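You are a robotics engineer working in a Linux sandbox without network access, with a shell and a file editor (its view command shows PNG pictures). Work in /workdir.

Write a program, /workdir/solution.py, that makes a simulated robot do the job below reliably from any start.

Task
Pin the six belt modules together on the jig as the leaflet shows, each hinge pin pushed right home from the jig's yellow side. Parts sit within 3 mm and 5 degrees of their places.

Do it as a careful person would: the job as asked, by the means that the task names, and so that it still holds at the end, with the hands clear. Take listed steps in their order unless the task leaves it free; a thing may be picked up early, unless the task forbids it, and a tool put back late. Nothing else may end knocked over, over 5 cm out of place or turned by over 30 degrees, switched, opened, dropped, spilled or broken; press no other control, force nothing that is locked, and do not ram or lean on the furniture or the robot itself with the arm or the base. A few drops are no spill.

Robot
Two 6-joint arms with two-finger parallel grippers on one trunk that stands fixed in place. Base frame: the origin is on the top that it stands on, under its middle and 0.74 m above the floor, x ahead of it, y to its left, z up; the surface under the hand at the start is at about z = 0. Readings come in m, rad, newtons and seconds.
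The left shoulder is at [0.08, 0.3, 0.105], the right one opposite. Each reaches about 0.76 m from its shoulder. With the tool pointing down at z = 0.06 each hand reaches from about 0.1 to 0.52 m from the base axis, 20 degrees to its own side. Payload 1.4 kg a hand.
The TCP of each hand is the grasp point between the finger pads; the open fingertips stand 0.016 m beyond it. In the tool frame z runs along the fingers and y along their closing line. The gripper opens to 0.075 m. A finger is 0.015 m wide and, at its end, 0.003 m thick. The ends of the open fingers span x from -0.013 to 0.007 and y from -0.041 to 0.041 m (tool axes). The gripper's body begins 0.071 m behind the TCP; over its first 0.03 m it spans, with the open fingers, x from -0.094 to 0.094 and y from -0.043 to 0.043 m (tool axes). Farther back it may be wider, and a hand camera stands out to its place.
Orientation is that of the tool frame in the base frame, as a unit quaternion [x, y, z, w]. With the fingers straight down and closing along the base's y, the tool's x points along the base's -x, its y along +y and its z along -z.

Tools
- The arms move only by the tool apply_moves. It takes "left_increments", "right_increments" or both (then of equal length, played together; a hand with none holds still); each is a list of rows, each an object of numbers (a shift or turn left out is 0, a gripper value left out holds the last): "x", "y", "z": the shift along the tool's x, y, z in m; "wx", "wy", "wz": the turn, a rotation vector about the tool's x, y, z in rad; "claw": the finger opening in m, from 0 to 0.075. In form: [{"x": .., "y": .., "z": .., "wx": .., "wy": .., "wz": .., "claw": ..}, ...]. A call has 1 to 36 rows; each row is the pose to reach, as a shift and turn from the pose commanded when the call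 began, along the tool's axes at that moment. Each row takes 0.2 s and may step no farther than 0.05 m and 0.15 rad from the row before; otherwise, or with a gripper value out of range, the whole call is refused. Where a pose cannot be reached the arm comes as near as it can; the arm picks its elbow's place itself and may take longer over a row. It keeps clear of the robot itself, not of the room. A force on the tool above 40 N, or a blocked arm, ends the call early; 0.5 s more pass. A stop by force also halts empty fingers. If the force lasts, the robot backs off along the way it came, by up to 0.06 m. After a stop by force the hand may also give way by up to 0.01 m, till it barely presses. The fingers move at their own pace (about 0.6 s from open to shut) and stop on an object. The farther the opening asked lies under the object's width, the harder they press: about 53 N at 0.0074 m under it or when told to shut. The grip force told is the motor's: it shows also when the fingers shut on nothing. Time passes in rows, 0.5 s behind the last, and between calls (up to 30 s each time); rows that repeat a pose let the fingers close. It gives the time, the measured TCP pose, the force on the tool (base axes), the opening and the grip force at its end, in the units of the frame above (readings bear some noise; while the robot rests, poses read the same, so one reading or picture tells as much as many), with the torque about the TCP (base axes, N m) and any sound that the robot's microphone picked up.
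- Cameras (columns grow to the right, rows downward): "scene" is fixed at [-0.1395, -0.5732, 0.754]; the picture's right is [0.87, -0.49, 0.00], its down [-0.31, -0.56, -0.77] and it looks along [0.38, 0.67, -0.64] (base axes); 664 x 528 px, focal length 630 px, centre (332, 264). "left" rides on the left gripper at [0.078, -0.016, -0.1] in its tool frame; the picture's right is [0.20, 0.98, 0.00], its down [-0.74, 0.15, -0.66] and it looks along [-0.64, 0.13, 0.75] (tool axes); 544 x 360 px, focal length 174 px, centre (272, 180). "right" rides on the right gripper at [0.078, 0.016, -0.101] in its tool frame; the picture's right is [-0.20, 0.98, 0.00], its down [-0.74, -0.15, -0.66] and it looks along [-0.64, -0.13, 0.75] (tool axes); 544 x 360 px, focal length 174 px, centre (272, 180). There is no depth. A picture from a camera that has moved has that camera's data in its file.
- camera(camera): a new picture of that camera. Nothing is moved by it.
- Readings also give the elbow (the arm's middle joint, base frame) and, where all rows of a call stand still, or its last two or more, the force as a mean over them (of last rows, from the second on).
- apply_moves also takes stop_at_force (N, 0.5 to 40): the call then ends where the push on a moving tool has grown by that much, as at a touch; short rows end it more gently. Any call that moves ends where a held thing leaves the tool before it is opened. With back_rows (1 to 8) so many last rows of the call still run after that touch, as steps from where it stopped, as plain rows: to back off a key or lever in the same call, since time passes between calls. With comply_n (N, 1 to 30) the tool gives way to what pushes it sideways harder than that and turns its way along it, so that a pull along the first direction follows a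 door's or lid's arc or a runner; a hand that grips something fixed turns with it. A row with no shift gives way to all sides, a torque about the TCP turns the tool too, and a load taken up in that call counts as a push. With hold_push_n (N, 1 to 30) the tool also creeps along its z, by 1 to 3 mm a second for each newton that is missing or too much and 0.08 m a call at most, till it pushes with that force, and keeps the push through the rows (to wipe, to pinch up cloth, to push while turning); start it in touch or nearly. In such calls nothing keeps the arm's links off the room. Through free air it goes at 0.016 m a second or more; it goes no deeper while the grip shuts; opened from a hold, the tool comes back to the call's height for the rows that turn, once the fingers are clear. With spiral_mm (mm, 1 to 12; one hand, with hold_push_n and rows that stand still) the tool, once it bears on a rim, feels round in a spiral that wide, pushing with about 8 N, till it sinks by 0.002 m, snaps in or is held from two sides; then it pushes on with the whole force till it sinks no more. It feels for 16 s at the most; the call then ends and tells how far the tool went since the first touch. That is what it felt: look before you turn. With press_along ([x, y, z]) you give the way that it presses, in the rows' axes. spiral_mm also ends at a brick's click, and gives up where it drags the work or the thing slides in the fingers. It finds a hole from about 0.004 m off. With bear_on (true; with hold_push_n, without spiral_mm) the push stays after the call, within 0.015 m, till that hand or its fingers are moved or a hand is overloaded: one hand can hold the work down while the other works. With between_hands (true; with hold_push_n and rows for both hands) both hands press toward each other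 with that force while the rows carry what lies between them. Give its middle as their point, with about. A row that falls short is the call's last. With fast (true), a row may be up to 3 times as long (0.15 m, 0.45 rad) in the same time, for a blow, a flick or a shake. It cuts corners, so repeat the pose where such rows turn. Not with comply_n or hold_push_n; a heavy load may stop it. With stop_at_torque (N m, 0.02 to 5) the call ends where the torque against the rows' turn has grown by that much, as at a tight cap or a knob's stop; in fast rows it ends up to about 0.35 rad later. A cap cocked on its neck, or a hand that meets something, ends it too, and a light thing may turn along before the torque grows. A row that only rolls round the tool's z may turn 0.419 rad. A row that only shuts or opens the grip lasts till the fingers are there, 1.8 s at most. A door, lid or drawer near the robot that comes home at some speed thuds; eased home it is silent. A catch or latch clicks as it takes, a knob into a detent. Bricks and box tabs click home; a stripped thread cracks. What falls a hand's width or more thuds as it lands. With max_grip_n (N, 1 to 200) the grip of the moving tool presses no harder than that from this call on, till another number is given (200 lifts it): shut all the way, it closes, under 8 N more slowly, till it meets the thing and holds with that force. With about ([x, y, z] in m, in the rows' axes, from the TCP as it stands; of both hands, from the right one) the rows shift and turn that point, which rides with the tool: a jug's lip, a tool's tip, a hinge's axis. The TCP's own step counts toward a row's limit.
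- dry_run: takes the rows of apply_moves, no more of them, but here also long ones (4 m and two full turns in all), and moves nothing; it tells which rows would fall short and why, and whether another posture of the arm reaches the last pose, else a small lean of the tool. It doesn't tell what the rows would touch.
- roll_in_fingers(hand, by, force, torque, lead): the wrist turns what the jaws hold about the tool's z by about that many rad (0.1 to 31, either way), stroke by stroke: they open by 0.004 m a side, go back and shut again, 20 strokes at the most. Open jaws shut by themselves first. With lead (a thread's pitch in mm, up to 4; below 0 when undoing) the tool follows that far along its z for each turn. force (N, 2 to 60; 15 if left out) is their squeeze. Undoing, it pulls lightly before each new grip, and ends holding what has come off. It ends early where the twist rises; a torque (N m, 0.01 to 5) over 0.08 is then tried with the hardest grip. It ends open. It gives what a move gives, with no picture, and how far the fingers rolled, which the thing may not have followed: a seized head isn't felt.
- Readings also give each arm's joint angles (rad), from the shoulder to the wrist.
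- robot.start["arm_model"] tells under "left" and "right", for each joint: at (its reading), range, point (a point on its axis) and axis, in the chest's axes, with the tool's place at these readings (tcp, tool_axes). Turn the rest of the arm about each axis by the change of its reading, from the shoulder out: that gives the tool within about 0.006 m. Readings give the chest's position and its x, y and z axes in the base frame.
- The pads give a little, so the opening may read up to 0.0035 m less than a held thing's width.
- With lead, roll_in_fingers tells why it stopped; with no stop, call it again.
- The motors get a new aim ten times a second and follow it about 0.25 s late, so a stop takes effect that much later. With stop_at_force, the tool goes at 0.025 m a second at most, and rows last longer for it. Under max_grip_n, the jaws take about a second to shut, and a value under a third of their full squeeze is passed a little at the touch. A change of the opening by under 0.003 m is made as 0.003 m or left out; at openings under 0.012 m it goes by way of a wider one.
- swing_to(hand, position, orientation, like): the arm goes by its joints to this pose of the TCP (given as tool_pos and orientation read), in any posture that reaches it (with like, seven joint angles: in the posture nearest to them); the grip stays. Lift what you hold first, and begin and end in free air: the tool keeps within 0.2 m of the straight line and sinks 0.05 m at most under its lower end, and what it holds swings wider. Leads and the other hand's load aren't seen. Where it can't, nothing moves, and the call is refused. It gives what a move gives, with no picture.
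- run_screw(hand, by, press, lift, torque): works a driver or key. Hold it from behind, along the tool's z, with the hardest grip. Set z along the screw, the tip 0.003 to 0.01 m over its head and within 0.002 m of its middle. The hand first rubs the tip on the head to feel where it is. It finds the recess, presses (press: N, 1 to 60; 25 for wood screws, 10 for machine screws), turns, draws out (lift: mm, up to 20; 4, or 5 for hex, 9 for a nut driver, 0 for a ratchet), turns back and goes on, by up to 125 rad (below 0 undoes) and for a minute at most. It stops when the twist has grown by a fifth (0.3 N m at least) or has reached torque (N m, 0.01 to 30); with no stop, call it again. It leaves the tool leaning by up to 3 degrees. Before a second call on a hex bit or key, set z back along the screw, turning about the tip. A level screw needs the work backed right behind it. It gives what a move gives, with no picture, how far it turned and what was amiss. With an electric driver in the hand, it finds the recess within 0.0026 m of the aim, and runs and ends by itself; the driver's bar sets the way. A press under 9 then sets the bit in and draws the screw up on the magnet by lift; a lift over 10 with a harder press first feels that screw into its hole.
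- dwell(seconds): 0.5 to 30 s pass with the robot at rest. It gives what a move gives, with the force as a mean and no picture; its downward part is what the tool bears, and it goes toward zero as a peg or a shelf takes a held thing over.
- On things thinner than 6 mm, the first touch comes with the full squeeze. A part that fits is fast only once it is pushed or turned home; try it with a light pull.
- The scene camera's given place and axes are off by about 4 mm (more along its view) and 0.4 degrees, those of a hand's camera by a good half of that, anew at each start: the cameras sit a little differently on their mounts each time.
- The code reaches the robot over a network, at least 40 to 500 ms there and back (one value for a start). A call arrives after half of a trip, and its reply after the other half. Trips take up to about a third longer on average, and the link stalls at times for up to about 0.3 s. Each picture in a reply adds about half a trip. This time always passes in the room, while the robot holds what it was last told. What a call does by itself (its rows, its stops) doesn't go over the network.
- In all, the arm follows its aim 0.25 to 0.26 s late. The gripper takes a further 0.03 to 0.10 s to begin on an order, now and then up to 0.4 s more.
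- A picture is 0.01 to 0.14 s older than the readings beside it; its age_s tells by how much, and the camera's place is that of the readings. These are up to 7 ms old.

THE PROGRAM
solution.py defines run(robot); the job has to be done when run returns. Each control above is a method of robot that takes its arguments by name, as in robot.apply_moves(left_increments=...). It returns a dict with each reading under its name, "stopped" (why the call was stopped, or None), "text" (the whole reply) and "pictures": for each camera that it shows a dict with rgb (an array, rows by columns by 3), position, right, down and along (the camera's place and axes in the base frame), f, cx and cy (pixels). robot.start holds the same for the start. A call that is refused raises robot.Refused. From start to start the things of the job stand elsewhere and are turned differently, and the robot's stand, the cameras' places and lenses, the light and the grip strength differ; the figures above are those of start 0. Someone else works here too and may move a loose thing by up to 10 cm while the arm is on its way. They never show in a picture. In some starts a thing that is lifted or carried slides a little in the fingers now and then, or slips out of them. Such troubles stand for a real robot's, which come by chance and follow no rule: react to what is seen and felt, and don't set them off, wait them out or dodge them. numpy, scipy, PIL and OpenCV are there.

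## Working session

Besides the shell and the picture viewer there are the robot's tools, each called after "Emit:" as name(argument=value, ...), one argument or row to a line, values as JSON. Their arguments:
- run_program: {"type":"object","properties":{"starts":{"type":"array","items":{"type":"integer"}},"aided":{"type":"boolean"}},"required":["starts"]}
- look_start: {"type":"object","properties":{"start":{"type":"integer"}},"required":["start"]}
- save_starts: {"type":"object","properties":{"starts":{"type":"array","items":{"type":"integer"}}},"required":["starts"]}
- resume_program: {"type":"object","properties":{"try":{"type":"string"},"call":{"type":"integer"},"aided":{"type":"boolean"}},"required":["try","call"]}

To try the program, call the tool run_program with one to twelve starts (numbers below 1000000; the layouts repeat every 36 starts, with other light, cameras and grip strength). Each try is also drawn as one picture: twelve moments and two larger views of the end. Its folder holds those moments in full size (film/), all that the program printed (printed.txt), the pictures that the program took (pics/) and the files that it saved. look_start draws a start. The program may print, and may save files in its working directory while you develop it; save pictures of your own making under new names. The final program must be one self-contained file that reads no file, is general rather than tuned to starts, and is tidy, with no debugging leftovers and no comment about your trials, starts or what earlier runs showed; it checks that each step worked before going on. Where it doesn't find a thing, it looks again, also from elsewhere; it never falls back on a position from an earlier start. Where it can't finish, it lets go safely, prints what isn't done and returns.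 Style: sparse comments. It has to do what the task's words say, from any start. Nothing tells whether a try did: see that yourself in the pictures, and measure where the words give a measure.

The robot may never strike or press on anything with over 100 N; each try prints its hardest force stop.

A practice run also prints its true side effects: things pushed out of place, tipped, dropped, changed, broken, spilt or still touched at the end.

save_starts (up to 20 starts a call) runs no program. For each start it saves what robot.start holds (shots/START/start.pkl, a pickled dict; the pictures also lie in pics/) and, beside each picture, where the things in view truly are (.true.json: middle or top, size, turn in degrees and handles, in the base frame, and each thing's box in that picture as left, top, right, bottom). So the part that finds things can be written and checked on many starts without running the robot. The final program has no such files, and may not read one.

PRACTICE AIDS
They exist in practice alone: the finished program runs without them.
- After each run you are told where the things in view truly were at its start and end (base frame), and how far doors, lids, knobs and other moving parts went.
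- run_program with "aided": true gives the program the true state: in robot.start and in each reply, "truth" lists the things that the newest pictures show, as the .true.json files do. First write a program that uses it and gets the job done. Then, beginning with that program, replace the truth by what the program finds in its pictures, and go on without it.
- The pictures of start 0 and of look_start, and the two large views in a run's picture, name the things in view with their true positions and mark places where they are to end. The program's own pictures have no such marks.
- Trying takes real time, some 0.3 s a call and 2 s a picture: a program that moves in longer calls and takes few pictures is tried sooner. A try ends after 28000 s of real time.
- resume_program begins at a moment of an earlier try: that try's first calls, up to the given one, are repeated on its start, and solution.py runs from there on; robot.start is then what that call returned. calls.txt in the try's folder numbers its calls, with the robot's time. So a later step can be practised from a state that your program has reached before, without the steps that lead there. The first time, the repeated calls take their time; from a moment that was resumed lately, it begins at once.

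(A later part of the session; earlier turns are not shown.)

```bash
cd /workdir && cat src/g_scene.py
```

```text
# ---------------------------------------------------------------- finding things

def level(x, y, z, yaw=0.0):
    return pose([x, y, z], rot(yaw * Z))


def lookout(heading, reach=0.0):
    return np.array([heading, -.35 + reach, 1.87 - 1.6 * reach, 1.42 + .2 * reach, np.pi / 2, 0])


def seat(number):
    return pose([0, PEGS[number], BELT_HEIGHT])


def head_of(T):
    return carry(T, HEAD_MIDDLE * X)


LYING = spread(20 * MM, .1 * MM, .001, .15)
CRADLED = np.array([1.2 * MM, .7 * MM, .3 * MM, 0, .004, .012])
SEATED = np.array([.4 * MM, .4 * MM, .1 * MM, .003, .003, .012])
HINGED = np.array([2 * MM, .5 * MM, .5 * MM, 0, 0, 0])
PIN_SLOPE = .068                    # of a pin that lies on the table
ENTRY = PIN_HALF - PIN_NECK         # how far a pin is from home when its tip meets the belt
PARKINGS = [lookout(heading, .35) for heading in np.linspace(-1.5, 0, 11)]


class Scene(World):
    def __init__(self, robot):
        super().__init__()
        self.robot, self.samples = robot, {}
        for hand in SIDE:
            Arm(self, robot, hand)
        shot = robot.start["pictures"]["scene"]
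        axes = Rotation.from_matrix(np.stack([shot["right"], shot["down"], shot["along"]], 1)).as_matrix()
        self.camera = Body(self, None, pose(shot["position"], axes), spread(4 * MM, 6 * MM, .006, .006))
        self.jig, self.rack, self.leaflet = map(self.missing, ("jig", "rack", "leaflet"))
        self.modules = [self.missing(colour) for colour in BELT]
        self.pins = [self.missing(ORANGE) for _ in HINGES]

    def missing(self, kind):
        body = Body(self, kind, pose(), np.zeros(6))
        body.present = False
        return body

    def view(self, arm=None):
        name = arm.hand if arm else "scene"
        picture = self.robot.camera(camera=name)["pictures"][name]
        samples = self.samples.setdefault(name, [])
        samples += [picture["rgb"]][:len(samples) < 4]
        return View(self, arm.camera if arm else self.camera, picture, table_colour(samples))

    def now(self):
        for arm in self.arms:
            arm.assume(*arm.latest)

    def family(self, body):
        return [body] + [b for b in self.bodies if b.parent is body]

    def on_jig(self, parts, y):
        return next((p for p in parts if p.present and p.parent is self.jig and abs(p.value[1, 3] - y) < .015), None)

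    def hinge(self, number, out=0.0):
        """The pose of a pin in a hinge, so far short of home."""
        module = self.on_jig(self.modules, PEGS[number])
        mouth = carry(module.value if module else seat(number), [-BELT_HALF_WIDTH, HINGES[0] - PEGS[0], 0])
        return self.jig.pose @ pose(mouth - (PIN_NECK + out) * X)

    def out(self, pin, number):
        return -carry(inv(self.hinge(number)), pin.place)[0]

    def hang(self, pin, number, out):
        """Puts a pin into a hinge; the further it stands out, the more it sags and sways about the mouth."""
        play, mouth = MM / max(ENTRY - 6 * MM - out, 8 * MM), (PIN_NECK + out) * X
        sag = pose(mouth) @ turned(-play * Y) @ pose(-mouth)
        pin.put(inv(self.jig.pose) @ self.hinge(number, out) @ sag, HINGED, self.jig)
        pin.rock(mouth, [0, .7 * play, play])

    def make_way(self, arm):
        for other in self.arms:
            if other is not arm:
                other.park()

    def inward(self, points):
        """How far points are inside the space over the bench, which has the jig at its middle."""
        x, y = self.jig.place[:2] if self.jig.present else (0, 0)
        half = .72 * self.jig.present
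        return np.min([max(x + .46, .56) - points[..., 0], max(y + half, .47) - points[..., 1], points[..., 1] - min(y - half, -.47)], 0)

    def fit(self, view, body, least=.62, tries=250):
        """Updates the belief from a picture if the body shows in it about where expected."""
        saved = self.save()
        score = Fit(view, self.family(body)).run(tries)
        if score < least:
            self.restore(saved)
        return score >= least

    def best(self, body, guesses, sigma, least=.5, tries=250):
        """Fits the body from several guesses (view, pose) and keeps the best outcome."""
        saved, winner = self.save(), None
        for view, T in guesses:
            view.recall()
            body.put(T, sigma, body.parent if body.present else None)
            score = Fit(view, self.family(body)).run(tries) * (.85 + .15 * ramp(self.shown(view, body), .1, .7))
            if score > least:
                least, winner = score, (view, self.save())
            self.restore(saved)
        if winner:
            winner[0].recall()
            self.restore(winner[1])
        return winner and winner[0]

    def confirm(self, body, views, first):
        for view in sorted(views, key=lambda view: -self.shown(view, body)):
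            if view is not first and self.shown(view, body) > .4:
                self.fit(view, body, tries=800)

    def shown(self, view, body):
        """The share of a body that a picture should show."""
        view.recall()
        seen = carry(inv(view.camera.pose) @ body.pose, body.shape.points[::10])
        uv = view.pixels(seen)
        return np.mean((seen[:, 2] > .02) & view.inside(uv) & view.at(view.beyond_gripper([body]), uv))

    def screened(self, view, load):
        """The share of a part in the hand that lies behind things on the table."""
        sights = carry(load.pose, LOAD_SKIN[load.kind]) - view.camera.place
        things = [body for body in self.bodies if not isinstance(body.parent, Arm)]
        return np.mean(cast(things, view.camera.place, unit(sights))[0] < norm(sights) - 12 * MM)

    def blobs(self, views, colour, height, least):
        for view in views:
            view.recall()
            for place, area, table in view.blobs(colour, height, least):
                if table > (.5 if colour == WHITE else .2) and not (self.leaflet.present and self.behind_leaflet(view, place)):
                    yield view, place, area

    def behind_leaflet(self, view, place):
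        sight = place - view.camera.place
        return cast([self.leaflet], view.camera.place, unit(sight)[None])[0][0] < norm(sight)

    def nearest_blobs(self, views, colour, height, least):
        """The nearest patch of each picture, those seen largest first."""
        blobs = [max(found, key=lambda blob: -norm(blob[1] - view.camera.place))
                 for view in views for found in [list(self.blobs([view], colour, height, least))] if found]
        return sorted(blobs, key=lambda blob: norm(blob[1] - blob[0].camera.place) / blob[0].focal ** .5)

    def find_jig(self, views):
        guesses = [(view, level(place[0] + 22 * MM, place[1] + y, 0))
                   for view, place, _ in self.nearest_blobs(views, YELLOW, 12 * MM, 1200 * MM ** 2)[:4] for y in HINGES]
        first = self.best(self.jig, guesses, [12 * MM, 15 * MM, 0, 0, 0, .04], .7, 800)
        if first:
            self.confirm(self.jig, views, first)

    def find_rack(self, views):
        for pin, cradle in zip(self.pins, CRADLES):
            pin.put(pose(cradle), CRADLED, self.rack)
        guesses = [(view, pose(place - cradle - HEAD_MIDDLE * X))
                   for view, place, _ in self.nearest_blobs(views, ORANGE, CRADLES[0, 2], 60 * MM ** 2)[:4] for cradle in CRADLES]
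        first = self.best(self.rack, guesses, [6 * MM, 6 * MM, 0, 0, 0, .04], .7, 600)
        if first:
            self.confirm(self.rack, views, first)
        for pin in self.pins:
            pin.present = self.rack.present

    def find_leaflet(self, views):
        """By its foot: paper above, table in front and beyond the ends."""
        along = np.linspace(-.2, .2, 21)
        paper = [(.41 * z, y, z) for y in along for z in (.006, .014)]
        table = [(x, y, 0) for y in along for x in (-.007, -.02)]
        ends = [[(x, side * y, 0) for y in (.22, .235) for x in (-.005, .003)] for side in (1, -1)]
        sides = [[(.41 * z, side * y, z) for y in (.19, .203) for z in (.01, .03)] for side in (1, -1)]
        parts = [(paper, WHITE, 3), (table, TABLE, 3)] + [(p, TABLE, 1) for p in ends] + [(p, WHITE, 1) for p in sides]
        centre, size = np.array([.42, self.jig.place[1], 0]), np.array([.2, .35, .6])
        for blur, cells in ((3, (41, 29, 17)), (1, (11, 21, 11))):
            grid = centre + size * np.stack(np.meshgrid(*(np.linspace(-1, 1, n) for n in cells)), -1).reshape(-1, 3)
            poses = np.tile(pose(), (len(grid), 1, 1))
            poses[:, :2, 3], poses[:, :3, :3] = grid[:, :2], Rotation.from_rotvec(grid[:, 2:] * Z).as_matrix()
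            sums = np.zeros((len(parts), 2, len(grid)))
            for view in views:
                view.recall()
                free, eye = view.beyond_gripper(), inv(view.camera.pose)
                for total, (points, colour, _) in zip(sums, parts):
                    seen = carry(np.float32(eye @ poses), np.float32(points))
                    uv = view.pixels(seen)
                    weight = (seen[..., 2] > .05) * view.inside(uv) * view.at(free, uv) / np.maximum(norm(seen), .3) ** 2
                    total += (weight * view.at(view.soft(blur), uv, colour)).mean(1), weight.mean(1)
            score = np.average(np.log((sums[:, 0] + .4) / (sums[:, 1] + 1)), 0, [part[2] for part in parts])
            centre, size = grid[score.argmax()], 2.5 * size / np.array(cells) * [1, 2, 1]
        if np.exp(score.max()) > .6:
            self.leaflet.put(level(*centre[:2], 0, centre[2]), np.zeros(6))

    def elbow_room(self, places, but=None):
        """How far places are from the nearest known thing."""
        things = [(b.shape, b.pose) for b in self.bodies if b is not but and not isinstance(b.parent, Arm)]
        return nearness(things, places, .1, table=False)

    def spare(self, place, but=None):
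        return self.elbow_room(np.array([[*place[:2], 12 * MM]]), but)[0] > 8 * MM

    def find_module(self, module, views, near=None):
        """Looks for a module of this colour that isn't accounted for, the nearest first."""
        module.present = False
        blobs = [blob for blob in self.blobs(views, module.kind, 14 * MM, 450 * MM ** 2) if blob[2] < 9000 * MM ** 2]
        blobs.sort(key=lambda blob: norm(blob[1] - (blob[0].camera.place if near is None else near)) / blob[0].focal)
        for view, place, _ in blobs:
            if self.spare(place) and (near is None or norm(place - near) < .15):
                guesses = [(view, level(*place[:2], MODULE_HALF_HEIGHT, yaw)) for yaw in np.arange(6) * np.pi / 6]
                if self.best(module, guesses, LYING * [.4, .4, 1, 1, 1, 1], .63) and self.spare(module.place, module):
                    return True
                module.present = False
        return False

    def stray_heads(self, views):
        """Orange patches that no known pin accounts for, as (view, eye, direction), the closest looks first."""
        heads, sights = [head_of(pin.pose) for pin in self.pins if pin.present], []
        for view, place, _ in self.blobs(views, ORANGE, HEAD_RADIUS, 40 * MM ** 2):
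            eye = view.camera.place
            if all(norm(np.cross(head - eye, unit(place - eye))) > 9 * MM for head in heads):
                sights.append((norm(place - eye) / view.focal, view, eye, unit(place - eye)))
        return [sight[1:] for sight in sorted(sights, key=lambda sight: sight[0])]

    def toppled(self, head, yaw):
        """A pin's pose once its shaft has sunk onto whatever is there; None if it has no room."""
        poses = np.array([pose(head, rot(yaw * Z) @ rot(pitch * Y)) for pitch in np.arange(-.6, 1, .02)]) @ pose(-HEAD_MIDDLE * X)
        things = [(b.shape, b.pose) for b in self.bodies if not isinstance(b.parent, Arm)]
        free = nearness(things, carry(poses, np.outer(np.linspace(-15, 30, 10) * MM, X)), .01).min(1) > 1.7 * MM
        return poses[np.flatnonzero(free)[-1]] if free.any() else None

    def heads(self, views):
        """Places of stray heads that two pictures agree on, each with those pictures."""
        found = []
        for (first, eye, ray), (second, other_eye, other_ray) in itertools.combinations(self.stray_heads(views)[:8], 2):
            across = np.cross(ray, other_ray)
            if first is not second and norm(across) > .25:
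                near, _, miss = np.linalg.solve(np.c_[ray, -other_ray, unit(across)], other_eye - eye)
                head = eye + near * ray + miss / 2 * unit(across)
                if abs(miss) < 6 * MM and -.004 < head[2] < .09 and all(norm(head - place) > 8 * MM for place, _ in found):
                    found.append((head, (second, first)))
        return found

    def lairs(self, pin, head):
        """Puts a pin in turn in each way that it could lie with its head here, and tells how likely that way is."""
        for n in range(len(HINGES)):
            out, *aside = carry(inv(self.hinge(n)), head) - HEAD_MIDDLE * X
            if self.on_jig(self.modules, PEGS[n]) and -ENTRY < out < 5 * MM and norm(aside) < 5 * MM - out / 5:
                self.hang(pin, n, -out)
                yield .2
        for cradle in CRADLES:
            if norm(head_of(self.rack.pose @ pose(cradle)) - head) < 8 * MM:
                pin.put(pose(cradle), CRADLED, self.rack)
                yield .08
        for yaw in degrees(0, 350, 10):
            if head[2] < 11 * MM:
                T = pose([*head[:2], HEAD_RADIUS], rot(yaw * Z) @ rot(PIN_SLOPE * Y)) @ pose(-HEAD_MIDDLE * X)
                pin.put(T, [2 * MM, 3.5 * MM, .2 * MM, 0, .003, .08])
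                yield .04
            if head[2] > 8 * MM and (T := self.toppled(head, yaw)) is not None:
                pin.put(T, [2 * MM, 3.5 * MM, 4 * MM, 0, .1, .08])
                yield 0

    def find_pin(self, pin, views):
        pin.present = False
        for head, pair in self.heads(views):
            saved, least, winner = self.save(), .5, None
            for favour in self.lairs(pin, head):
                scores = []
                for view in pair:
                    view.recall()
                    scores.append(Fit(view, [pin]).run(150))
                if np.mean(scores) + favour > least:
                    least, winner = np.mean(scores) + favour, self.save()
                self.restore(saved)
            log('   pin?', head * 1e3, round(least, 2))
            if winner:
                self.restore(winner)
                log('   found pin', pin.place * 1e3, pin.pose[:3, 0] * 100, pin.parent and pin.parent.kind)
                return

    def matches(self, view, body):
        """How well the picture bears out a part's colour where it should show; None if too little of it should."""
        v, u = np.nonzero(cv2.erode(view.outline(body), np.ones((3, 3))) & view.beyond_gripper([body]))
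        bodies = self.bodies
        _, colour, owner = cast(bodies, view.camera.place, view.rays(np.c_[u, v]))
        own = (owner == bodies.index(body)) & (colour == body.kind)
        return view.maps[body.kind][v[own], u[own]].mean() if own.sum() > 20 else None

    @property
    def lost(self):
        return [body for body in (self.jig, self.rack, *self.modules, *self.pins) if not body.present]

    def survey(self, views):
        for body, find in ((self.jig, self.find_jig), (self.rack, self.find_rack), (self.leaflet, self.find_leaflet)):
            if self.jig.present != (body is self.jig) and not body.present:
                find(views)
        for parts, find in ((self.modules, self.find_module), (self.pins, self.find_pin)):
            for part in parts:
                if not part.present and self.rack.present:
                    find(part, views)
        self.now()

    def look_around(self, headings, reach):
        views = []
        for arm in self.arms:
            for q in filter(arm.indoors, (lookout(heading, reach) for heading in headings)):
                with contextlib.suppress(Trouble):
                    self.make_way(arm)
                    arm.go(arm.route(q, OPEN), BRISK, None if arm.load else OPEN)
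                    views.append(self.view(arm))
                    Fit(views[-1], arm.fingers).run()
        self.make_way(None)
        views.append(self.view())
        self.survey(views)
        return views
```

```bash
cd /workdir && cat src/h_plan.py src/f_motion.py
```

```text
# ---------------------------------------------------------------- ways to hold and to push

FINGERTIP = 14.5 * MM * Z
FINGER_RIM = skin(SHAPES["finger+"].solids[:1], .5 * MM)
ABOVE = 18 * MM                     # at this height over its seat a module clears its neighbours
LET_GO = np.array([22, 29, 34, 38]) * MM    # how far from home a pin may be left to the push


def holding(tip, yaw, tilt=0.0):
    """The tool's pose in a part's axes: the fingertip at a place, turned about the vertical, then about the pads' axis."""
    return pose(tip, rot(yaw * Z) @ DOWN @ rot(tilt * Y)) @ pose(-FINGERTIP)


def raised(T, height):
    return pose(height * Z) @ T


def drawn(T, distance):
    return T @ pose(-distance * Z)


def afloat(tools, height):
    """Lifts tool poses until the fingertips are this far above the table."""
    tips = np.vstack([(FINGER_RIM + 6 * MM * Y) * [1, side, 1] for side in (1, -1)])
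    lift = np.maximum(height - carry(tools, tips)[..., 2].min(-1), 0)
    return tools + np.multiply.outer(lift, pose(Z) - pose())


def hover(T):
    return drawn(raised(T, ABOVE), 40 * MM)


def pusher(yaw, half, slope, lean, roll):
    """Shut fingers behind a pin's head, by the half width and the slope of their leading side."""
    slant = max(slope - lean, 0)
    edge = pose([-PIN_HALF - 11 * MM * np.tan(slant), 0, -5 * MM], rot(-lean * Y))
    return turned(roll * X) @ edge @ holding(-half * X, yaw), 4 * slant ** 2 + .3 * (lean ** 2 + roll ** 2)


def pin_grip(yaw, tilt, depth, shaft=None):
    """On a pin's head, or on its shaft from a given point on; costly if the pads get little of it."""
    grip = holding(np.zeros(3), yaw, tilt)
    grip = raised(grip, -depth - carry(grip, FINGER_RIM)[:, 2].min())
    x, _, z = carry(grip, FINGER_RIM).T
    low, under = x[z < 2.5 * MM], x[z < -1 * MM]
    if shaft is None:
        shift = min(PIN_NECK - (2 if yaw else 3.5) * MM - low.max(), HEAD_MIDDLE - (under.min() + under.max()) / 2)
        under = np.clip(under + shift, -PIN_HALF, PIN_NECK)
    else:
        shift = max(shaft - low.min(), PIN_NECK + 2 * MM - x[z < 7 * MM].min())
    return pose(shift * X) @ grip, tilt ** 2 + 3 * ramp(np.ptp(under), 8 * MM, 2.5 * MM) ** 2 + .7 * (depth < 6 * MM) + 2 * (shaft is not None)


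def table_of(choices):
    return tuple(map(np.array, zip(*choices)))


Handling = collections.namedtuple("Handling", "grips prices turns turn_prices shut wide leans yaws")
MODULE = Handling(*table_of((holding([0, 0, -2.5 * MM], yaw, tilt), 2 * tilt ** 2 + abs(np.cos(yaw)))
                            for yaw in degrees(0, 270, 90) for tilt in degrees(-48, 48, 6)),
                  *table_of((turned(yaw * Z), 3 * bool(yaw)) for yaw in degrees(-12, 12, 12)),
                  54 * MM, 71 * MM, pose(MODULE_HALF_HEIGHT * Z)[None], degrees(0, 300, 60))
PIN = Handling(*table_of(pin_grip(yaw, tilt, *where) for where in ([7.5 * MM], [5 * MM], [6 * MM, -11 * MM], [3.8 * MM, -16 * MM])
                         for yaw, most in ((0, 24), (np.pi, 40)) for tilt in degrees(-40, most, 8)),
               *table_of((turned(roll * X), 1.5 * roll ** 2 + 9 * roll ** 4) for roll in degrees(-60, 60, 20)),
               12 * MM, 24 * MM,
               np.array([pose([PIN_HALF, 0, 2.2 * MM], rot((PIN_SLOPE + lean) * Y)) @ pose(-PIN_HALF * X) for lean in degrees(0, 60, 20)]),
               degrees(0, 315, 45))
HANDLING = {WHITE: MODULE, BLUE: MODULE, ORANGE: PIN}
ROLLS = table_of((turned(roll * X), .5 * roll ** 2) for roll in degrees(-70, 70, 10))
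PUSHERS = table_of(pusher(yaw, half * MM, slope, lean, roll) for lean in degrees(-30, 40, 10) for roll in degrees(-75, 75, 15)
                   for yaw, half, slope in ((0, 5.8, .73), (np.pi / 2, 2.7, .17), (np.pi, 6, 0), (-np.pi / 2, 2.7, .17)))
OUTLOOKS = table_of((turned(yaw * Z) @ pose(R=DOWN @ rot(tilt * Y)) @ pose([-.02, 0, -.12]), tilt ** 2)
                    for yaw in degrees(0, 330, 30) for tilt in degrees(-40, 40, 20))


# ---------------------------------------------------------------- choosing among them

def cheapest(costs):
    return costs.min(), np.unravel_index(costs.argmin(), costs.shape)


class Ways:
    """The ways (arm, variant, grip) to pass a row of stations (tool poses, opening), and how awkward each is."""

    def __init__(self, scene, stations, extra, ignore=()):
        self.scene, self.stations, self.rehearsed = scene, stations, set()
        self.costs = np.array([self.rate(arm, ignore) for arm in scene.arms]) + extra if stations else extra

    def rate(self, arm, ignore):
        qs = np.array([joints_for(arm.hand, tools.reshape(-1, 4, 4)) for tools, _ in self.stations])
        spare = np.minimum(slack(qs - arm.bias.value), np.nan_to_num(qs[..., 2]) - .36).min(0)
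        good = spare > .025
        room = np.ones((3, len(good)))
        for q, (_, width) in zip(qs[::-1], self.stations[::-1]):
            if good.any():
                room[:, good] = np.minimum(arm.room(q[good], width, ignore=ignore, alone=True), room[:, good])
                good &= (room.T > [2 * MM, .3 * MM, 3 * MM]).all(1)
        stretch = ramp(np.nan_to_num(qs[..., 2]).min(0), 1.1, .4)
        cost = 2 * ramp(spare, .15, 0) ** 2 + stretch ** 2 + ramp(room[[0, 1, 2, 2]].T, np.array([.025, .003, .035, .013]), 0) ** 2 @ [3, 1.5, 3, 12]
        return np.where(good, cost, np.inf).reshape(self.stations[0][0].shape[:2])

    def works(self, way):
        """Whether there is a route to the first station; if not, the way is struck out."""
        if self.stations and way not in self.rehearsed:
            self.rehearsed.add(way)
            arm, (tools, width) = self.scene.arms[way[0]], self.stations[0]
            self.scene.make_way(arm)
            try:
                arm.route(arm.posture(tools[way[1:]]), width)
            except Trouble:
                self.costs[way] = np.inf
                log('   refused', arm.hand, way[1:])
        return np.isfinite(self.costs[way])


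def settle(chains, patience=80):
    """The cheapest chain of legs that works, as (cost, chain, ways). The Ways of one leg share arm and grip."""
    def choice(chain):
        total, picks = len(chain) - 1, []
        for leg in chain:
            cost, (a, k) = cheapest(sum(ways.costs.min(1) for ways in leg))
            total += cost
            picks += [(a, ways.costs[a, :, k].argmin(), k) for ways in leg]
        return total, chain, picks

    for _ in range(patience * bool(chains)):
        cost, chain, picks = min(map(choice, chains), key=lambda found: found[0])
        if np.isinf(cost):
            break
        if all(ways.works(way) for ways, way in zip(sum(chain, []), picks)):
            return cost, chain, picks
    return np.inf, None, None


Plan = collections.namedtuple("Plan", "part arm turn grip variant site")


class Planner:
    def __init__(self, scene):
        self.scene, self.rng, self.unrest = scene, np.random.default_rng(0), 0.0

    def ways(self, stations, extra=0.0, ignore=()):
        ways = Ways(self.scene, stations, extra, ignore)
        ways.costs += self.unrest * self.rng.random(ways.costs.shape[::2])[:, None]
        return ways

    def single(self, stations, extra, ignore=()):
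        """The best (cost, arm, number) among tool poses, the nearer to where the arm stands the better."""
        ways = self.ways([(tools[None], width) for tools, width in stations], extra, ignore)
        for costs, arm in zip(ways.costs, self.scene.arms):
            costs += .08 * np.nan_to_num(norm(joints_for(arm.hand, stations[0][0]) - arm.q))
        cost, _, picks = settle([[[ways]]])
        return (cost, self.scene.arms[picks[0][0]], picks[0][2]) if picks else (cost, None, None)

    def at_rest(self, part, tools, extra=0.0):
        """Ways to take or leave a part with the tool at these poses (variant, grip)."""
        handling = HANDLING[part.kind]
        stations = [(hover(tools), handling.wide), (raised(tools, ABOVE), handling.wide), (tools, handling.shut), (tools, handling.wide)]
        return self.ways(stations, extra, [part])

    def pushing(self, number, out, pins=()):
        home, behind = (self.scene.hinge(number, d) @ PUSHERS[0] for d in (0, out + 4 * MM))
        return self.single([(raised(behind, ABOVE), 0), (behind, 0), (home, 0)], PUSHERS[1], pins)

    def feeding(self, number, grips, prices):
        """Ways to start a pin into its hinge; the variants are where it is let go and how the hand is rolled."""
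        tools = ROLLS[0][:, None] @ grips
        front = np.concatenate([self.scene.hinge(number, ENTRY + 5 * MM) @ tools] * len(LET_GO))
        end = np.concatenate([self.scene.hinge(number, out) @ tools for out in LET_GO])
        stations = [(raised(front, ABOVE), 12 * MM), (front, 12 * MM), (drawn(end, 14 * MM), 18 * MM), (end, 18 * MM), (end, 5 * MM)]
        return self.ways(stations, (prices[:, None] + ROLLS[1]).reshape(-1, 1))

    def clearings(self, part):
        """Free places on the table among the things of the job, the nearest to the jig first."""
        scene = self.scene
        spots = np.array([(x, scene.jig.place[1] + y, 12 * MM) for x in np.arange(.15, .56, .05) for y in np.arange(-.48, .5, .06)])
        spots = spots[(scene.elbow_room(spots, part) > .06) & (norm(spots - BASES[:, None]).min(0) > .13)]
        return spots[np.argsort(norm(spots - scene.jig.place) - np.minimum(norm(spots - BASES[:, None]).min(0), .25))]

    def sites(self, part, spots):
        return [level(*spot[:2], 0, yaw) for spot in spots for yaw in HANDLING[part.kind].yaws]

    def laying(self, part, site, grips):
        """Ways to lay a part down: flat, or on a slant if it has swung in the fingers."""
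        leans = HANDLING[part.kind].leans[:None if len(grips) == 1 else 1]
        return self.at_rest(part, afloat(site @ leans[:, None] @ grips, 3 * MM), 2. * np.arange(len(leans))[:, None])

    def resting_place(self, part):
        """Where and on which slant the hand that holds a part can lay it down."""
        holding = Ways(self.scene, [], self.holder(part))
        sites = {self.laying(part, site, inv(part.value)[None]): site for site in self.sites(part, self.clearings(part)[:20])}
        _, chain, picks = settle([[[holding, ways]] for ways in sites])
        if not chain:
            raise NoWay("there is no place to lay a part down")
        return sites[chain[0][1]], picks[1][1]

    def holder(self, part):
        return np.where([[[arm is part.parent]] for arm in self.scene.arms], 0, np.inf)

    def carry_plan(self, parts, giving, regrip):
        """Which hand takes which part how: straight to its place, or else to the table for another grip."""
        arms, handling = self.scene.arms, HANDLING[parts[0].kind]
        held = [part for part in parts if part.parent in arms]
        if held:
            grips = inv(held[0].value)[None]
            takings = {held[0]: Ways(self.scene, [], self.holder(held[0]))}
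        else:
            grips, prices = handling.grips, handling.prices + handling.turn_prices[:, None]
            takings = {part: self.at_rest(part, (part.pose @ handling.turns)[:, None] @ grips, prices) for part in parts}
        takings = {part: ways for part, ways in takings.items() if np.isfinite(ways.costs).any()}
        onward = giving(handling.grips) if takings and (regrip or not held) else None
        direct = giving(grips) if held else onward
        chains = [[[ways, direct]] for part, ways in takings.items() if part not in regrip]
        cost, chain, picks = settle(chains)
        sites = {}
        if takings and cost > 4:
            part, taking = min(takings.items(), key=lambda item: item[1].costs.min())
            onward, spots = onward or giving(handling.grips), self.clearings(part)
            for batch in np.array_split(spots, len(spots) // 5 + 1):
                for site in self.sites(part, batch):
                    putting = self.laying(part, site, grips)
                    if np.isfinite(putting.costs.min(1) + taking.costs.min(1)).any():
                        retaking = self.at_rest(part, site @ handling.leans[:1, None] @ handling.grips, handling.prices)
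                        chains.append([[taking, putting], [retaking, onward]])
                        sites[putting] = site
                cost, chain, picks = settle(chains)
                if chain:
                    break
        if not chain:
            raise NoWay("no hand can bring a part to its place")
        (a, turn, k), (_, variant, _) = picks[:2]
        part, site = next(part for part, ways in takings.items() if ways is chain[0][0]), sites.get(chain[0][1])
        log('PLAN', part.kind, part.place * 1e3, arms[a].hand, round(cost, 2), 'turn', turn, 'grip', k, 'variant', variant, 'rest', None if site is None else site[:3, 3] * 1e3, [tuple(map(int, p)) for p in picks[2:]])
        return Plan(part, arms[a], handling.turns[turn], grips[k], variant, site)


FLIPS = np.array([pose(), turned(np.pi * Z)])


# ---------------------------------------------------------------- the arms

def beads(*strings):
    """Balls (x, y, z, radius) from rows (first, last, count) in mm."""
    return np.vstack([np.linspace(*string) for string in strings]) * MM


def skin(shape, spacing):
    """Points on the edges of a shape's solids."""
    points = np.vstack([np.linspace(a, b, int(norm(b - a) / spacing) + 2)
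                        for solid in shape for a, b, _, _ in Solid(solid.corners / MM, OTHER).edges])
    return points[np.unique((points / (.4 * spacing)).round(), axis=0, return_index=True)[1]]


# Balls that fill the trunk and the links, each in its own frame; the gripper's are in the tool's.
TORSO = beads([(0, 0, 10, 58), (0, 0, 20, 58), 2], [(0, 0, 60, 40), (-8, 0, 90, 40), 2], [(-14, 0, 110, 28), (-155, 0, 560, 28), 14])
POST = [beads([(0, 0, 20, 39), (0, 0, 62, 39), 3], [(20, -14, 105, 38), (20, 14, 105, 38), 2]),
        beads([(0, 0, 40, 34), (0, 0, 240, 34), 8])]
LINKS = [beads([(0, 0, 0, 50), (-50, 0, 40, 50), 3], [(-60, 0, 75, 33), (-60, 0, 215, 33), 6]),
         beads([(0, -10, 0, 36), (0, 10, 0, 36), 2], [(-25, 0, 40, 35), (-55, 0, 74, 35), 2]),
         beads([(0, 0, 0, 35), (0, 0, 50, 35), 3]),
         beads(*([(x, -38, -76, 19), (x, 38, -76, 19), 5] for x in (-78, -55, -30, -7)),
               [(-10, 0, -115, 12), (60, -16, -120, 12), 5], [(87, -16, -111, 23), (87, -16, -111, 23), 1])]
# The robot itself keeps these shells of the same links and of a finger off the rounded boxes (centre, half size, radius)
# of each arm's foot, turret and upper arm, of the trunk and of its mast.
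SHELLS = [beads([(-58, 0, 76, 39), (-58, 0, 216, 32), 6]),
          beads([(-2, -10, 7, 43), (6, 10, 0, 42), 2], [(-24, 0, 42, 36), (-70, 0, 77, 33), 3]),
          beads([(0, 0, -10, 32), (1, -1, 60, 31), 3]),
          beads([(-71, -20, -83, 28), (-76, 23, -72, 21), 4], [(-41, -27, -81, 18), (-43, 27, -77, 17), 4],
                [(-6, -20, -78, 21), (-9, 32, -80, 16), 5], [(-9, 5, -115, 9), (65, -18, -125, 9), 6],
                [(81, -19, -110, 19), (98, -15, -109, 6), 2])]
FINGER_SHELL = beads([(2, 1, 9, 9), (0, 9, -15, 7), 4], [(-8, -1, 11, 6), (-36, 9, -30, 10), 5],
                     [(2, 1, -5, 9), (0, 23, -63, 9), 4], [(-20, 8, -31, 10), (-79, 13, -63, 20), 5])
FOOT, TURRET, UPPER_ARM, TRUNK, MAST = (np.array(boxes) * MM for boxes in (
    [(0, 0, 32, 33, 99, 32, 5)], [(10, 0, 84, 1, 29, 4, 28), (21, 0, 104, 8, 2, 4, 36)],
    [(0, 0, 22, 7, 6, 21, 35), (-1, 0, 160, 5, 6, 90, 27)], [(-5, 0, 17, 17, 11, 17, 36), (-1, 0, 65, 8, 6, 20, 21)],
    [(-2, 0, 239, 8, 3, 241, 13)]))
FIXED = [(pose(BASES[0]), FOOT), (pose(BASES[1]), FOOT), (pose(), TRUNK), (pose([-.008, 0, .11], rot(-.335 * Y)), MAST)]
FINGER_SKIN = skin(SHAPES["finger+"].blocks, 5 * MM)
LOAD_SKIN = {kind: skin(SHAPES[kind].blocks, 12 * MM) for kind in (WHITE, BLUE, ORANGE)}
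MOUNT = pose([.078, -.016, -.101], Rotation.from_matrix(
    [[.2035, -.7386, -.6427], [.9791, .1535, .1337], [0, -.6564, .7544]]).as_matrix())

OPEN = 0.075
BRISK = 0.19                                                    # m / s
STIFFNESS = np.array([80, 80, 80, 10, 10, 10])                  # N m / rad
FRICTION = np.array([.003, .0055, .005, .004, .003, .004])       # rad by which a moving joint trails
BIAS = np.array([.02, .02, .02, .04, .04, .04])                 # how far the joints truly stand from their readings
PLAY = np.array([.003, .004, .004, .006, .006, .006])           # the part of that which changes with posture
SHIVER = np.outer(np.linspace(.023, .005, 11) * (-1) ** np.arange(11), [.6, 1, -1, 1, .8, .8])


class Trouble(Exception):
    """A step did not work out."""


class NoWay(Trouble):
    """No hand can take a step at all."""


class Arm:
    def __init__(self, world, robot, hand):
        self.world, self.robot, self.hand, self.side = world, robot, hand, SIDE[hand]
        self.bias, self.play = Unknown(world, np.zeros(6), BIAS), Unknown(world, np.zeros(6), PLAY)
        mount = np.diag([1, self.side, 1, 1]) @ MOUNT @ np.diag([self.side, 1, 1, 1])
        self.camera = Body(world, None, mount, spread(2 * MM, 2 * MM, .003, .003), self)
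        self.fingers = [Body(world, kind, pose(), np.zeros(6), self) for kind in ("finger+", "finger-")]
        self.gripper = self.fingers + [Body(world, "palm", pose(), np.zeros(6), self)]
        self.read, self.cached = np.zeros(6), (None, None)
        self.note(robot.start)
        self.command = tool_pose(hand, self.read)
        world.arms.append(self)

    def note(self, reply):
        read = np.delete(np.array(reply[self.hand + "_joint angles"], float), 2)
        miss = reply[self.hand + "_tool_pos"] - tool_pose(self.hand, read)[:3, 3]
        J = jacobian(self.hand, read)[:3]
        self.latest = read + J.T @ np.linalg.solve(J @ J.T + .002 * np.eye(3), miss), reply[self.hand + "_width"]
        self.assume(*self.latest)

    def assume(self, read, width):
        kept = np.exp(-norm(read - self.read))
        self.play.value = kept * self.play.value
        self.play.fade(kept, PLAY)
        self.read, self.width = read, width
        for finger, side in zip(self.fingers, (1, -1)):
            finger.value = pose(side * width / 2 * Y)

    @property
    def offset(self):
        return self.bias.value + self.play.value

    @property
    def q(self):
        return self.read + self.offset

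    @property
    def other(self):
        return next(arm for arm in self.world.arms if arm is not self)

    @property
    def pose(self):
        key = self.q.tobytes()
        if key != self.cached[0]:
            self.cached = key, tool_pose(self.hand, self.q)
        return self.cached[1]

    @property
    def load(self):
        return next((b for b in self.world.bodies if b.parent is self and b not in self.gripper), None)

    def sway(self):
        H = np.zeros((6, len(self.world.cov)))
        H[:, self.bias.slot] = H[:, self.play.slot] = twist_at(self.pose[:3, 3]) @ jacobian(self.hand, self.q)
        return H

    def balls(self, q, links=LINKS, first=2):
        frames = link_frames(self.hand, q)
        places = np.concatenate([carry(frames[..., k, :, :], balls[:, :3] * [1, self.side, 1]) for k, balls in enumerate(links, first)], -2)
        radii = np.broadcast_to(np.vstack(links)[:, 3:], places.shape[:-1] + (1,))
        return np.concatenate([places, radii], -1)

    # -- room to move

    def room(self, qs, width, load=None, ignore=(), floor=0.0, alone=False):
        """Per posture, three clearances: of the bulky parts, of the fingers and the load (kind, pose), and from the robot."""
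        balls = self.balls(qs)
        fine = [(FINGER_SKIN + width / 2 * Y) * [1, side, 1] for side in (1, -1)]
        held = carry(load[1], LOAD_SKIN[load[0]]) if load else np.zeros((0, 3))
        fine = carry(tool_pose(self.hand, qs), np.vstack([*fine, held]))
        things = [(b.shape, b.pose) for b in self.world.bodies if not isinstance(b.parent, Arm) and b not in ignore]
        bulky = (np.minimum(nearness(things, balls[..., :3], .08), self.world.inward(balls)) - balls[..., 3]).min(1)
        slim = np.minimum(nearness(things, fine, .03), fine[..., 2] - floor).min(1)
        others = self.other.parked if alone else self.other.q
        return np.array([bulky, slim, np.min([self.berth(qs - self.offset, width, others - self.other.offset),
                                              self.berth(qs, width, others, held[::4]) + 4 * MM], 0)])

    def berth(self, qs, width, others, held=np.zeros((0, 3))):
        """How far the robot's own check is from stopping the arm, with the other arm in this posture."""
        fingers = [(FINGER_SHELL + [0, width / 2, 0, 0]) * [1, side, 1, 1] for side in (1, -1)]
        hand = np.vstack([SHELLS[3], *fingers, np.insert(held * [1, self.side, 1], 3, 4 * MM, 1)])
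        balls, own, far = self.balls(qs, [*SHELLS[:3], hand]), link_frames(self.hand, qs), link_frames(self.other.hand, others)
        gaps = [clearance(balls, T, boxes) for T, boxes in FIXED + [(own[:, 0], TURRET), (far[0], TURRET), (far[1], UPPER_ARM)]]
        gaps.append(clearance(balls[:, len(SHELLS[0]) + len(SHELLS[1]):], own[:, 1], UPPER_ARM))
        return np.min(gaps + [apart(balls, self.other.balls(others)) - 10 * MM], 0)

    def indoors(self, q):
        balls = self.balls(q)
        return (self.world.inward(balls) - balls[:, 3]).min() > .015

    @property
    def parked(self):
        """Turned as far away from the other arm as the room allows, and right round if the jig stands close by."""
        if self.world.jig.present and norm(self.world.jig.place - BASES[0] * [1, self.side, 1]) < .19:
            return lookout(-2.5, .8)
        return next(filter(self.indoors, PARKINGS), PARKINGS[-1])

    def park(self):
        if norm(self.q - self.parked) > .25:
            self.go(self.route(self.parked, self.width), BRISK)

    def route(self, goal, width):
        """Joint waypoints to the goal that keep clear of everything known."""
        start, load = self.q, self.load and (self.load.kind, self.load.value)
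        wanted = np.minimum([.012, .018, .02], self.room(np.array([start, goal]), width, load, floor=.03).min(1) - MM)

        def clear(a, b):
            qs = np.linspace(a, b, int(abs(b - a).max() / .035) + 2)
            return all((self.room(part, width, load, floor=.03).T >= wanted).all() for part in (qs[::5], qs))

        rng = np.random.default_rng(0)
        for size in np.r_[0, np.linspace(.05, 1, 300)]:
            vias = [start + (goal - start) * share + size * np.array([.5, .6, .5, .4, .2, .6]) * rng.normal(size=6) - [0, .6 * size, 0, 0, 0, 0]
                    for share in np.sort(rng.random(rng.integers(1, 3) * (size > 0)))]
            path = [start, *(np.clip(via, LOW + [.1, .1, .45, .1, .3, .1], HIGH - .1) for via in vias), goal]
            if all(map(clear, path, path[1:])):
                return path[1:]
        raise Trouble(f"the {self.hand} arm finds no free way")

    # -- moving

    def nominal(self, qs):
        """The tool's poses as the robot reads them at these true joint postures."""
        return tool_pose(self.hand, np.clip(np.array(qs) - self.offset, LOW, HIGH))

    def rows(self, poses, claw):
        rows, last = [], np.zeros(3)
        for T in inv(self.command) @ poses:
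            turn = rotvec(T[:3, :3])
            last = min(turn, turn - 2 * np.pi * unit(turn), key=lambda vector: norm(vector - last))
            rows.append(dict(zip(("x", "y", "z", "wx", "wy", "wz"), map(float, np.r_[T[:3, 3], last]))))
        if claw is not None:
            rows[0]["claw"] = float(np.clip(claw, 0, OPEN))
        return {self.hand + "_increments": rows}

    def send(self, qs, claw=None):
        """Plays true joint postures, one a row."""
        poses = self.nominal(qs)
        while len(poses):
            turns = np.array([norm(gap(self.command, T)[3:]) for T in poses[1:36]])
            count = 1 + np.cumprod(turns < 2.6).sum()
            try:
                reply = self.robot.apply_moves(**self.rows(poses[:count], claw))
            except self.robot.Refused as why:
                raise Trouble(f"a move was refused: {why}") from why
            for arm in self.world.arms:
                arm.note(reply)
            self.command, poses = poses[count - 1], poses[count:]
            if reply["stopped"] or any("out of reach" in key for key in reply):
                self.command = tool_pose(self.hand, self.read)
                raise Trouble(f"the {self.hand} arm was stopped: {reply['stopped'] or 'out of reach'}")

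    def paced(self, path, speed):
        """Rows along joint waypoints that begin at the commanded posture and ease in and out."""
        rows, start = [], self.aimed
        for a, b in zip([start, *path], path):
            poses = tool_pose(self.hand, np.linspace(a, b, 9))
            steps = np.array([gap(A, B) for A, B in zip(poses, poses[1:])])
            count = int(8 * max(norm(steps[:, :3]).max() / (.2 * speed), norm(steps[:, 3:]).max() / .1)) + 1
            if count > 3:
                shares = np.cumsum(np.r_[.3, .6, np.ones(count - 1), .6, .3])
            else:
                shares = np.arange(1., count + 1)
            rows += [a + (b - a) * share / shares[-1] for share in shares]
        return rows

    def go(self, path, speed=.15, claw=None, settle=False):
        """Follows joint waypoints. To settle is to shake off the joints' friction at the end."""
        rows = self.paced(path, speed)
        moves = np.diff([self.q, *rows], axis=0)
        rows = list(rows + FRICTION * np.tanh(moves / .002))
        shivers = path[-1] + SHIVER
        shivers = shivers[self.berth(shivers - self.offset, self.width, self.other.read) > 2 * MM]
        rows += [*shivers, path[-1]] if settle else rows[-1:]
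        self.send(rows, claw)
        if settle:
            self.command = nudged(self.command, .35 * gap(self.command, tool_pose(self.hand, self.read)))

    @property
    def aimed(self):
        return joints_for(self.hand, self.command) + self.offset

    def inch(self, T):
        """A short move in which each joint's command leads it by what friction was seen to take."""
        start, goal = self.aimed, self.posture(T)
        way = np.sign(goal - self.q)
        end = np.where(abs(goal - self.q) < .001, start, goal + way * np.clip((start - self.q) * way, .9 * FRICTION, 4 * FRICTION))
        self.send([end, end])

    def trim(self, T, tolerance, tries=4):
        """Corrects until the tool is near enough, and gives the miss that is left."""
        for _ in range(tries):
            if (abs(gap(self.pose, T)[:3]) > tolerance).any():
                self.inch(T)
        return gap(self.pose, T)[:3]

    def grip(self, opening):
        rows = self.paced([self.q if opening else self.aimed], BRISK)
        self.send(rows + rows[-1:] * 3, opening)

    def press(self, T, force):
        """Leans on something at this pose: the joints are sent as far beyond it as the force will bend them."""
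        q = self.posture(T)
        bend = jacobian(self.hand, q)[:3].T @ force / STIFFNESS
        rise = np.linspace(0, 1, int(norm(force) / 1.5) + 3)[1:]
        self.send([q + share * bend for share in (*rise, 1, *rise[::-1], 0)])
        self.play.doubt(PLAY)

    def posture(self, T):
        q = joints_for(self.hand, T)
        if slack(q - self.offset) < 0:
            raise Trouble(f"the {self.hand} arm cannot reach that far")
        return q

    def travel(self, T, claw=None):
        if claw is not None and claw < self.width - 5 * MM:
            self.grip(claw)
        self.go(self.route(self.posture(T), max(self.width, claw or 0)), claw=claw)

    def slide(self, *poses, speed=.06, claw=None, settle=False):
        """Goes to poses near at hand on straight lines."""
        rows = []
        for A, B in zip((self.pose,) + poses, poses):
            count = int(norm(gap(A, B)[:3]) / .03) + 1
            rows += [self.posture(nudged(A, gap(A, B) * (k + 1) / count)) for k in range(count)]
        self.go(rows, speed, claw, settle)


def nearness(things, points, far, table=True):
    """Distance of points from the table and from things (shape, pose), exact up to far."""
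    distance = points[..., 2].copy() if table else np.full(points.shape[:-1], far)
    for shape, T in things:
        local = carry(inv(T), points)
        near = ((local > shape.corners.min(0) - far) & (local < shape.corners.max(0) + far)).all(-1)
        if near.any():
            distance[near] = np.min([distance[near]] + [block.outside(local[near]) for block in shape.blocks], 0)
    return distance


def clearance(balls, T, boxes):
    """The least gap between balls and rounded boxes in a frame, per posture."""
    local = (balls[..., :3] - T[..., None, :3, 3]) @ T[..., :3, :3]
    return np.min([norm(np.maximum(abs(local - b[:3]) - b[3:6], 0)) - b[6] - balls[..., 3] for b in boxes], (0, 2))


def apart(a, b):
    """The least gap between moving balls and balls at rest, per posture."""
    square = dot(a[..., :3], a[..., :3])[..., None] + dot(b[:, :3], b[:, :3]) - 2 * a[..., :3] @ b[:, :3].T
    return (np.sqrt(np.maximum(square, 0)) - a[..., 3:] - b[:, 3]).min((1, 2))
```

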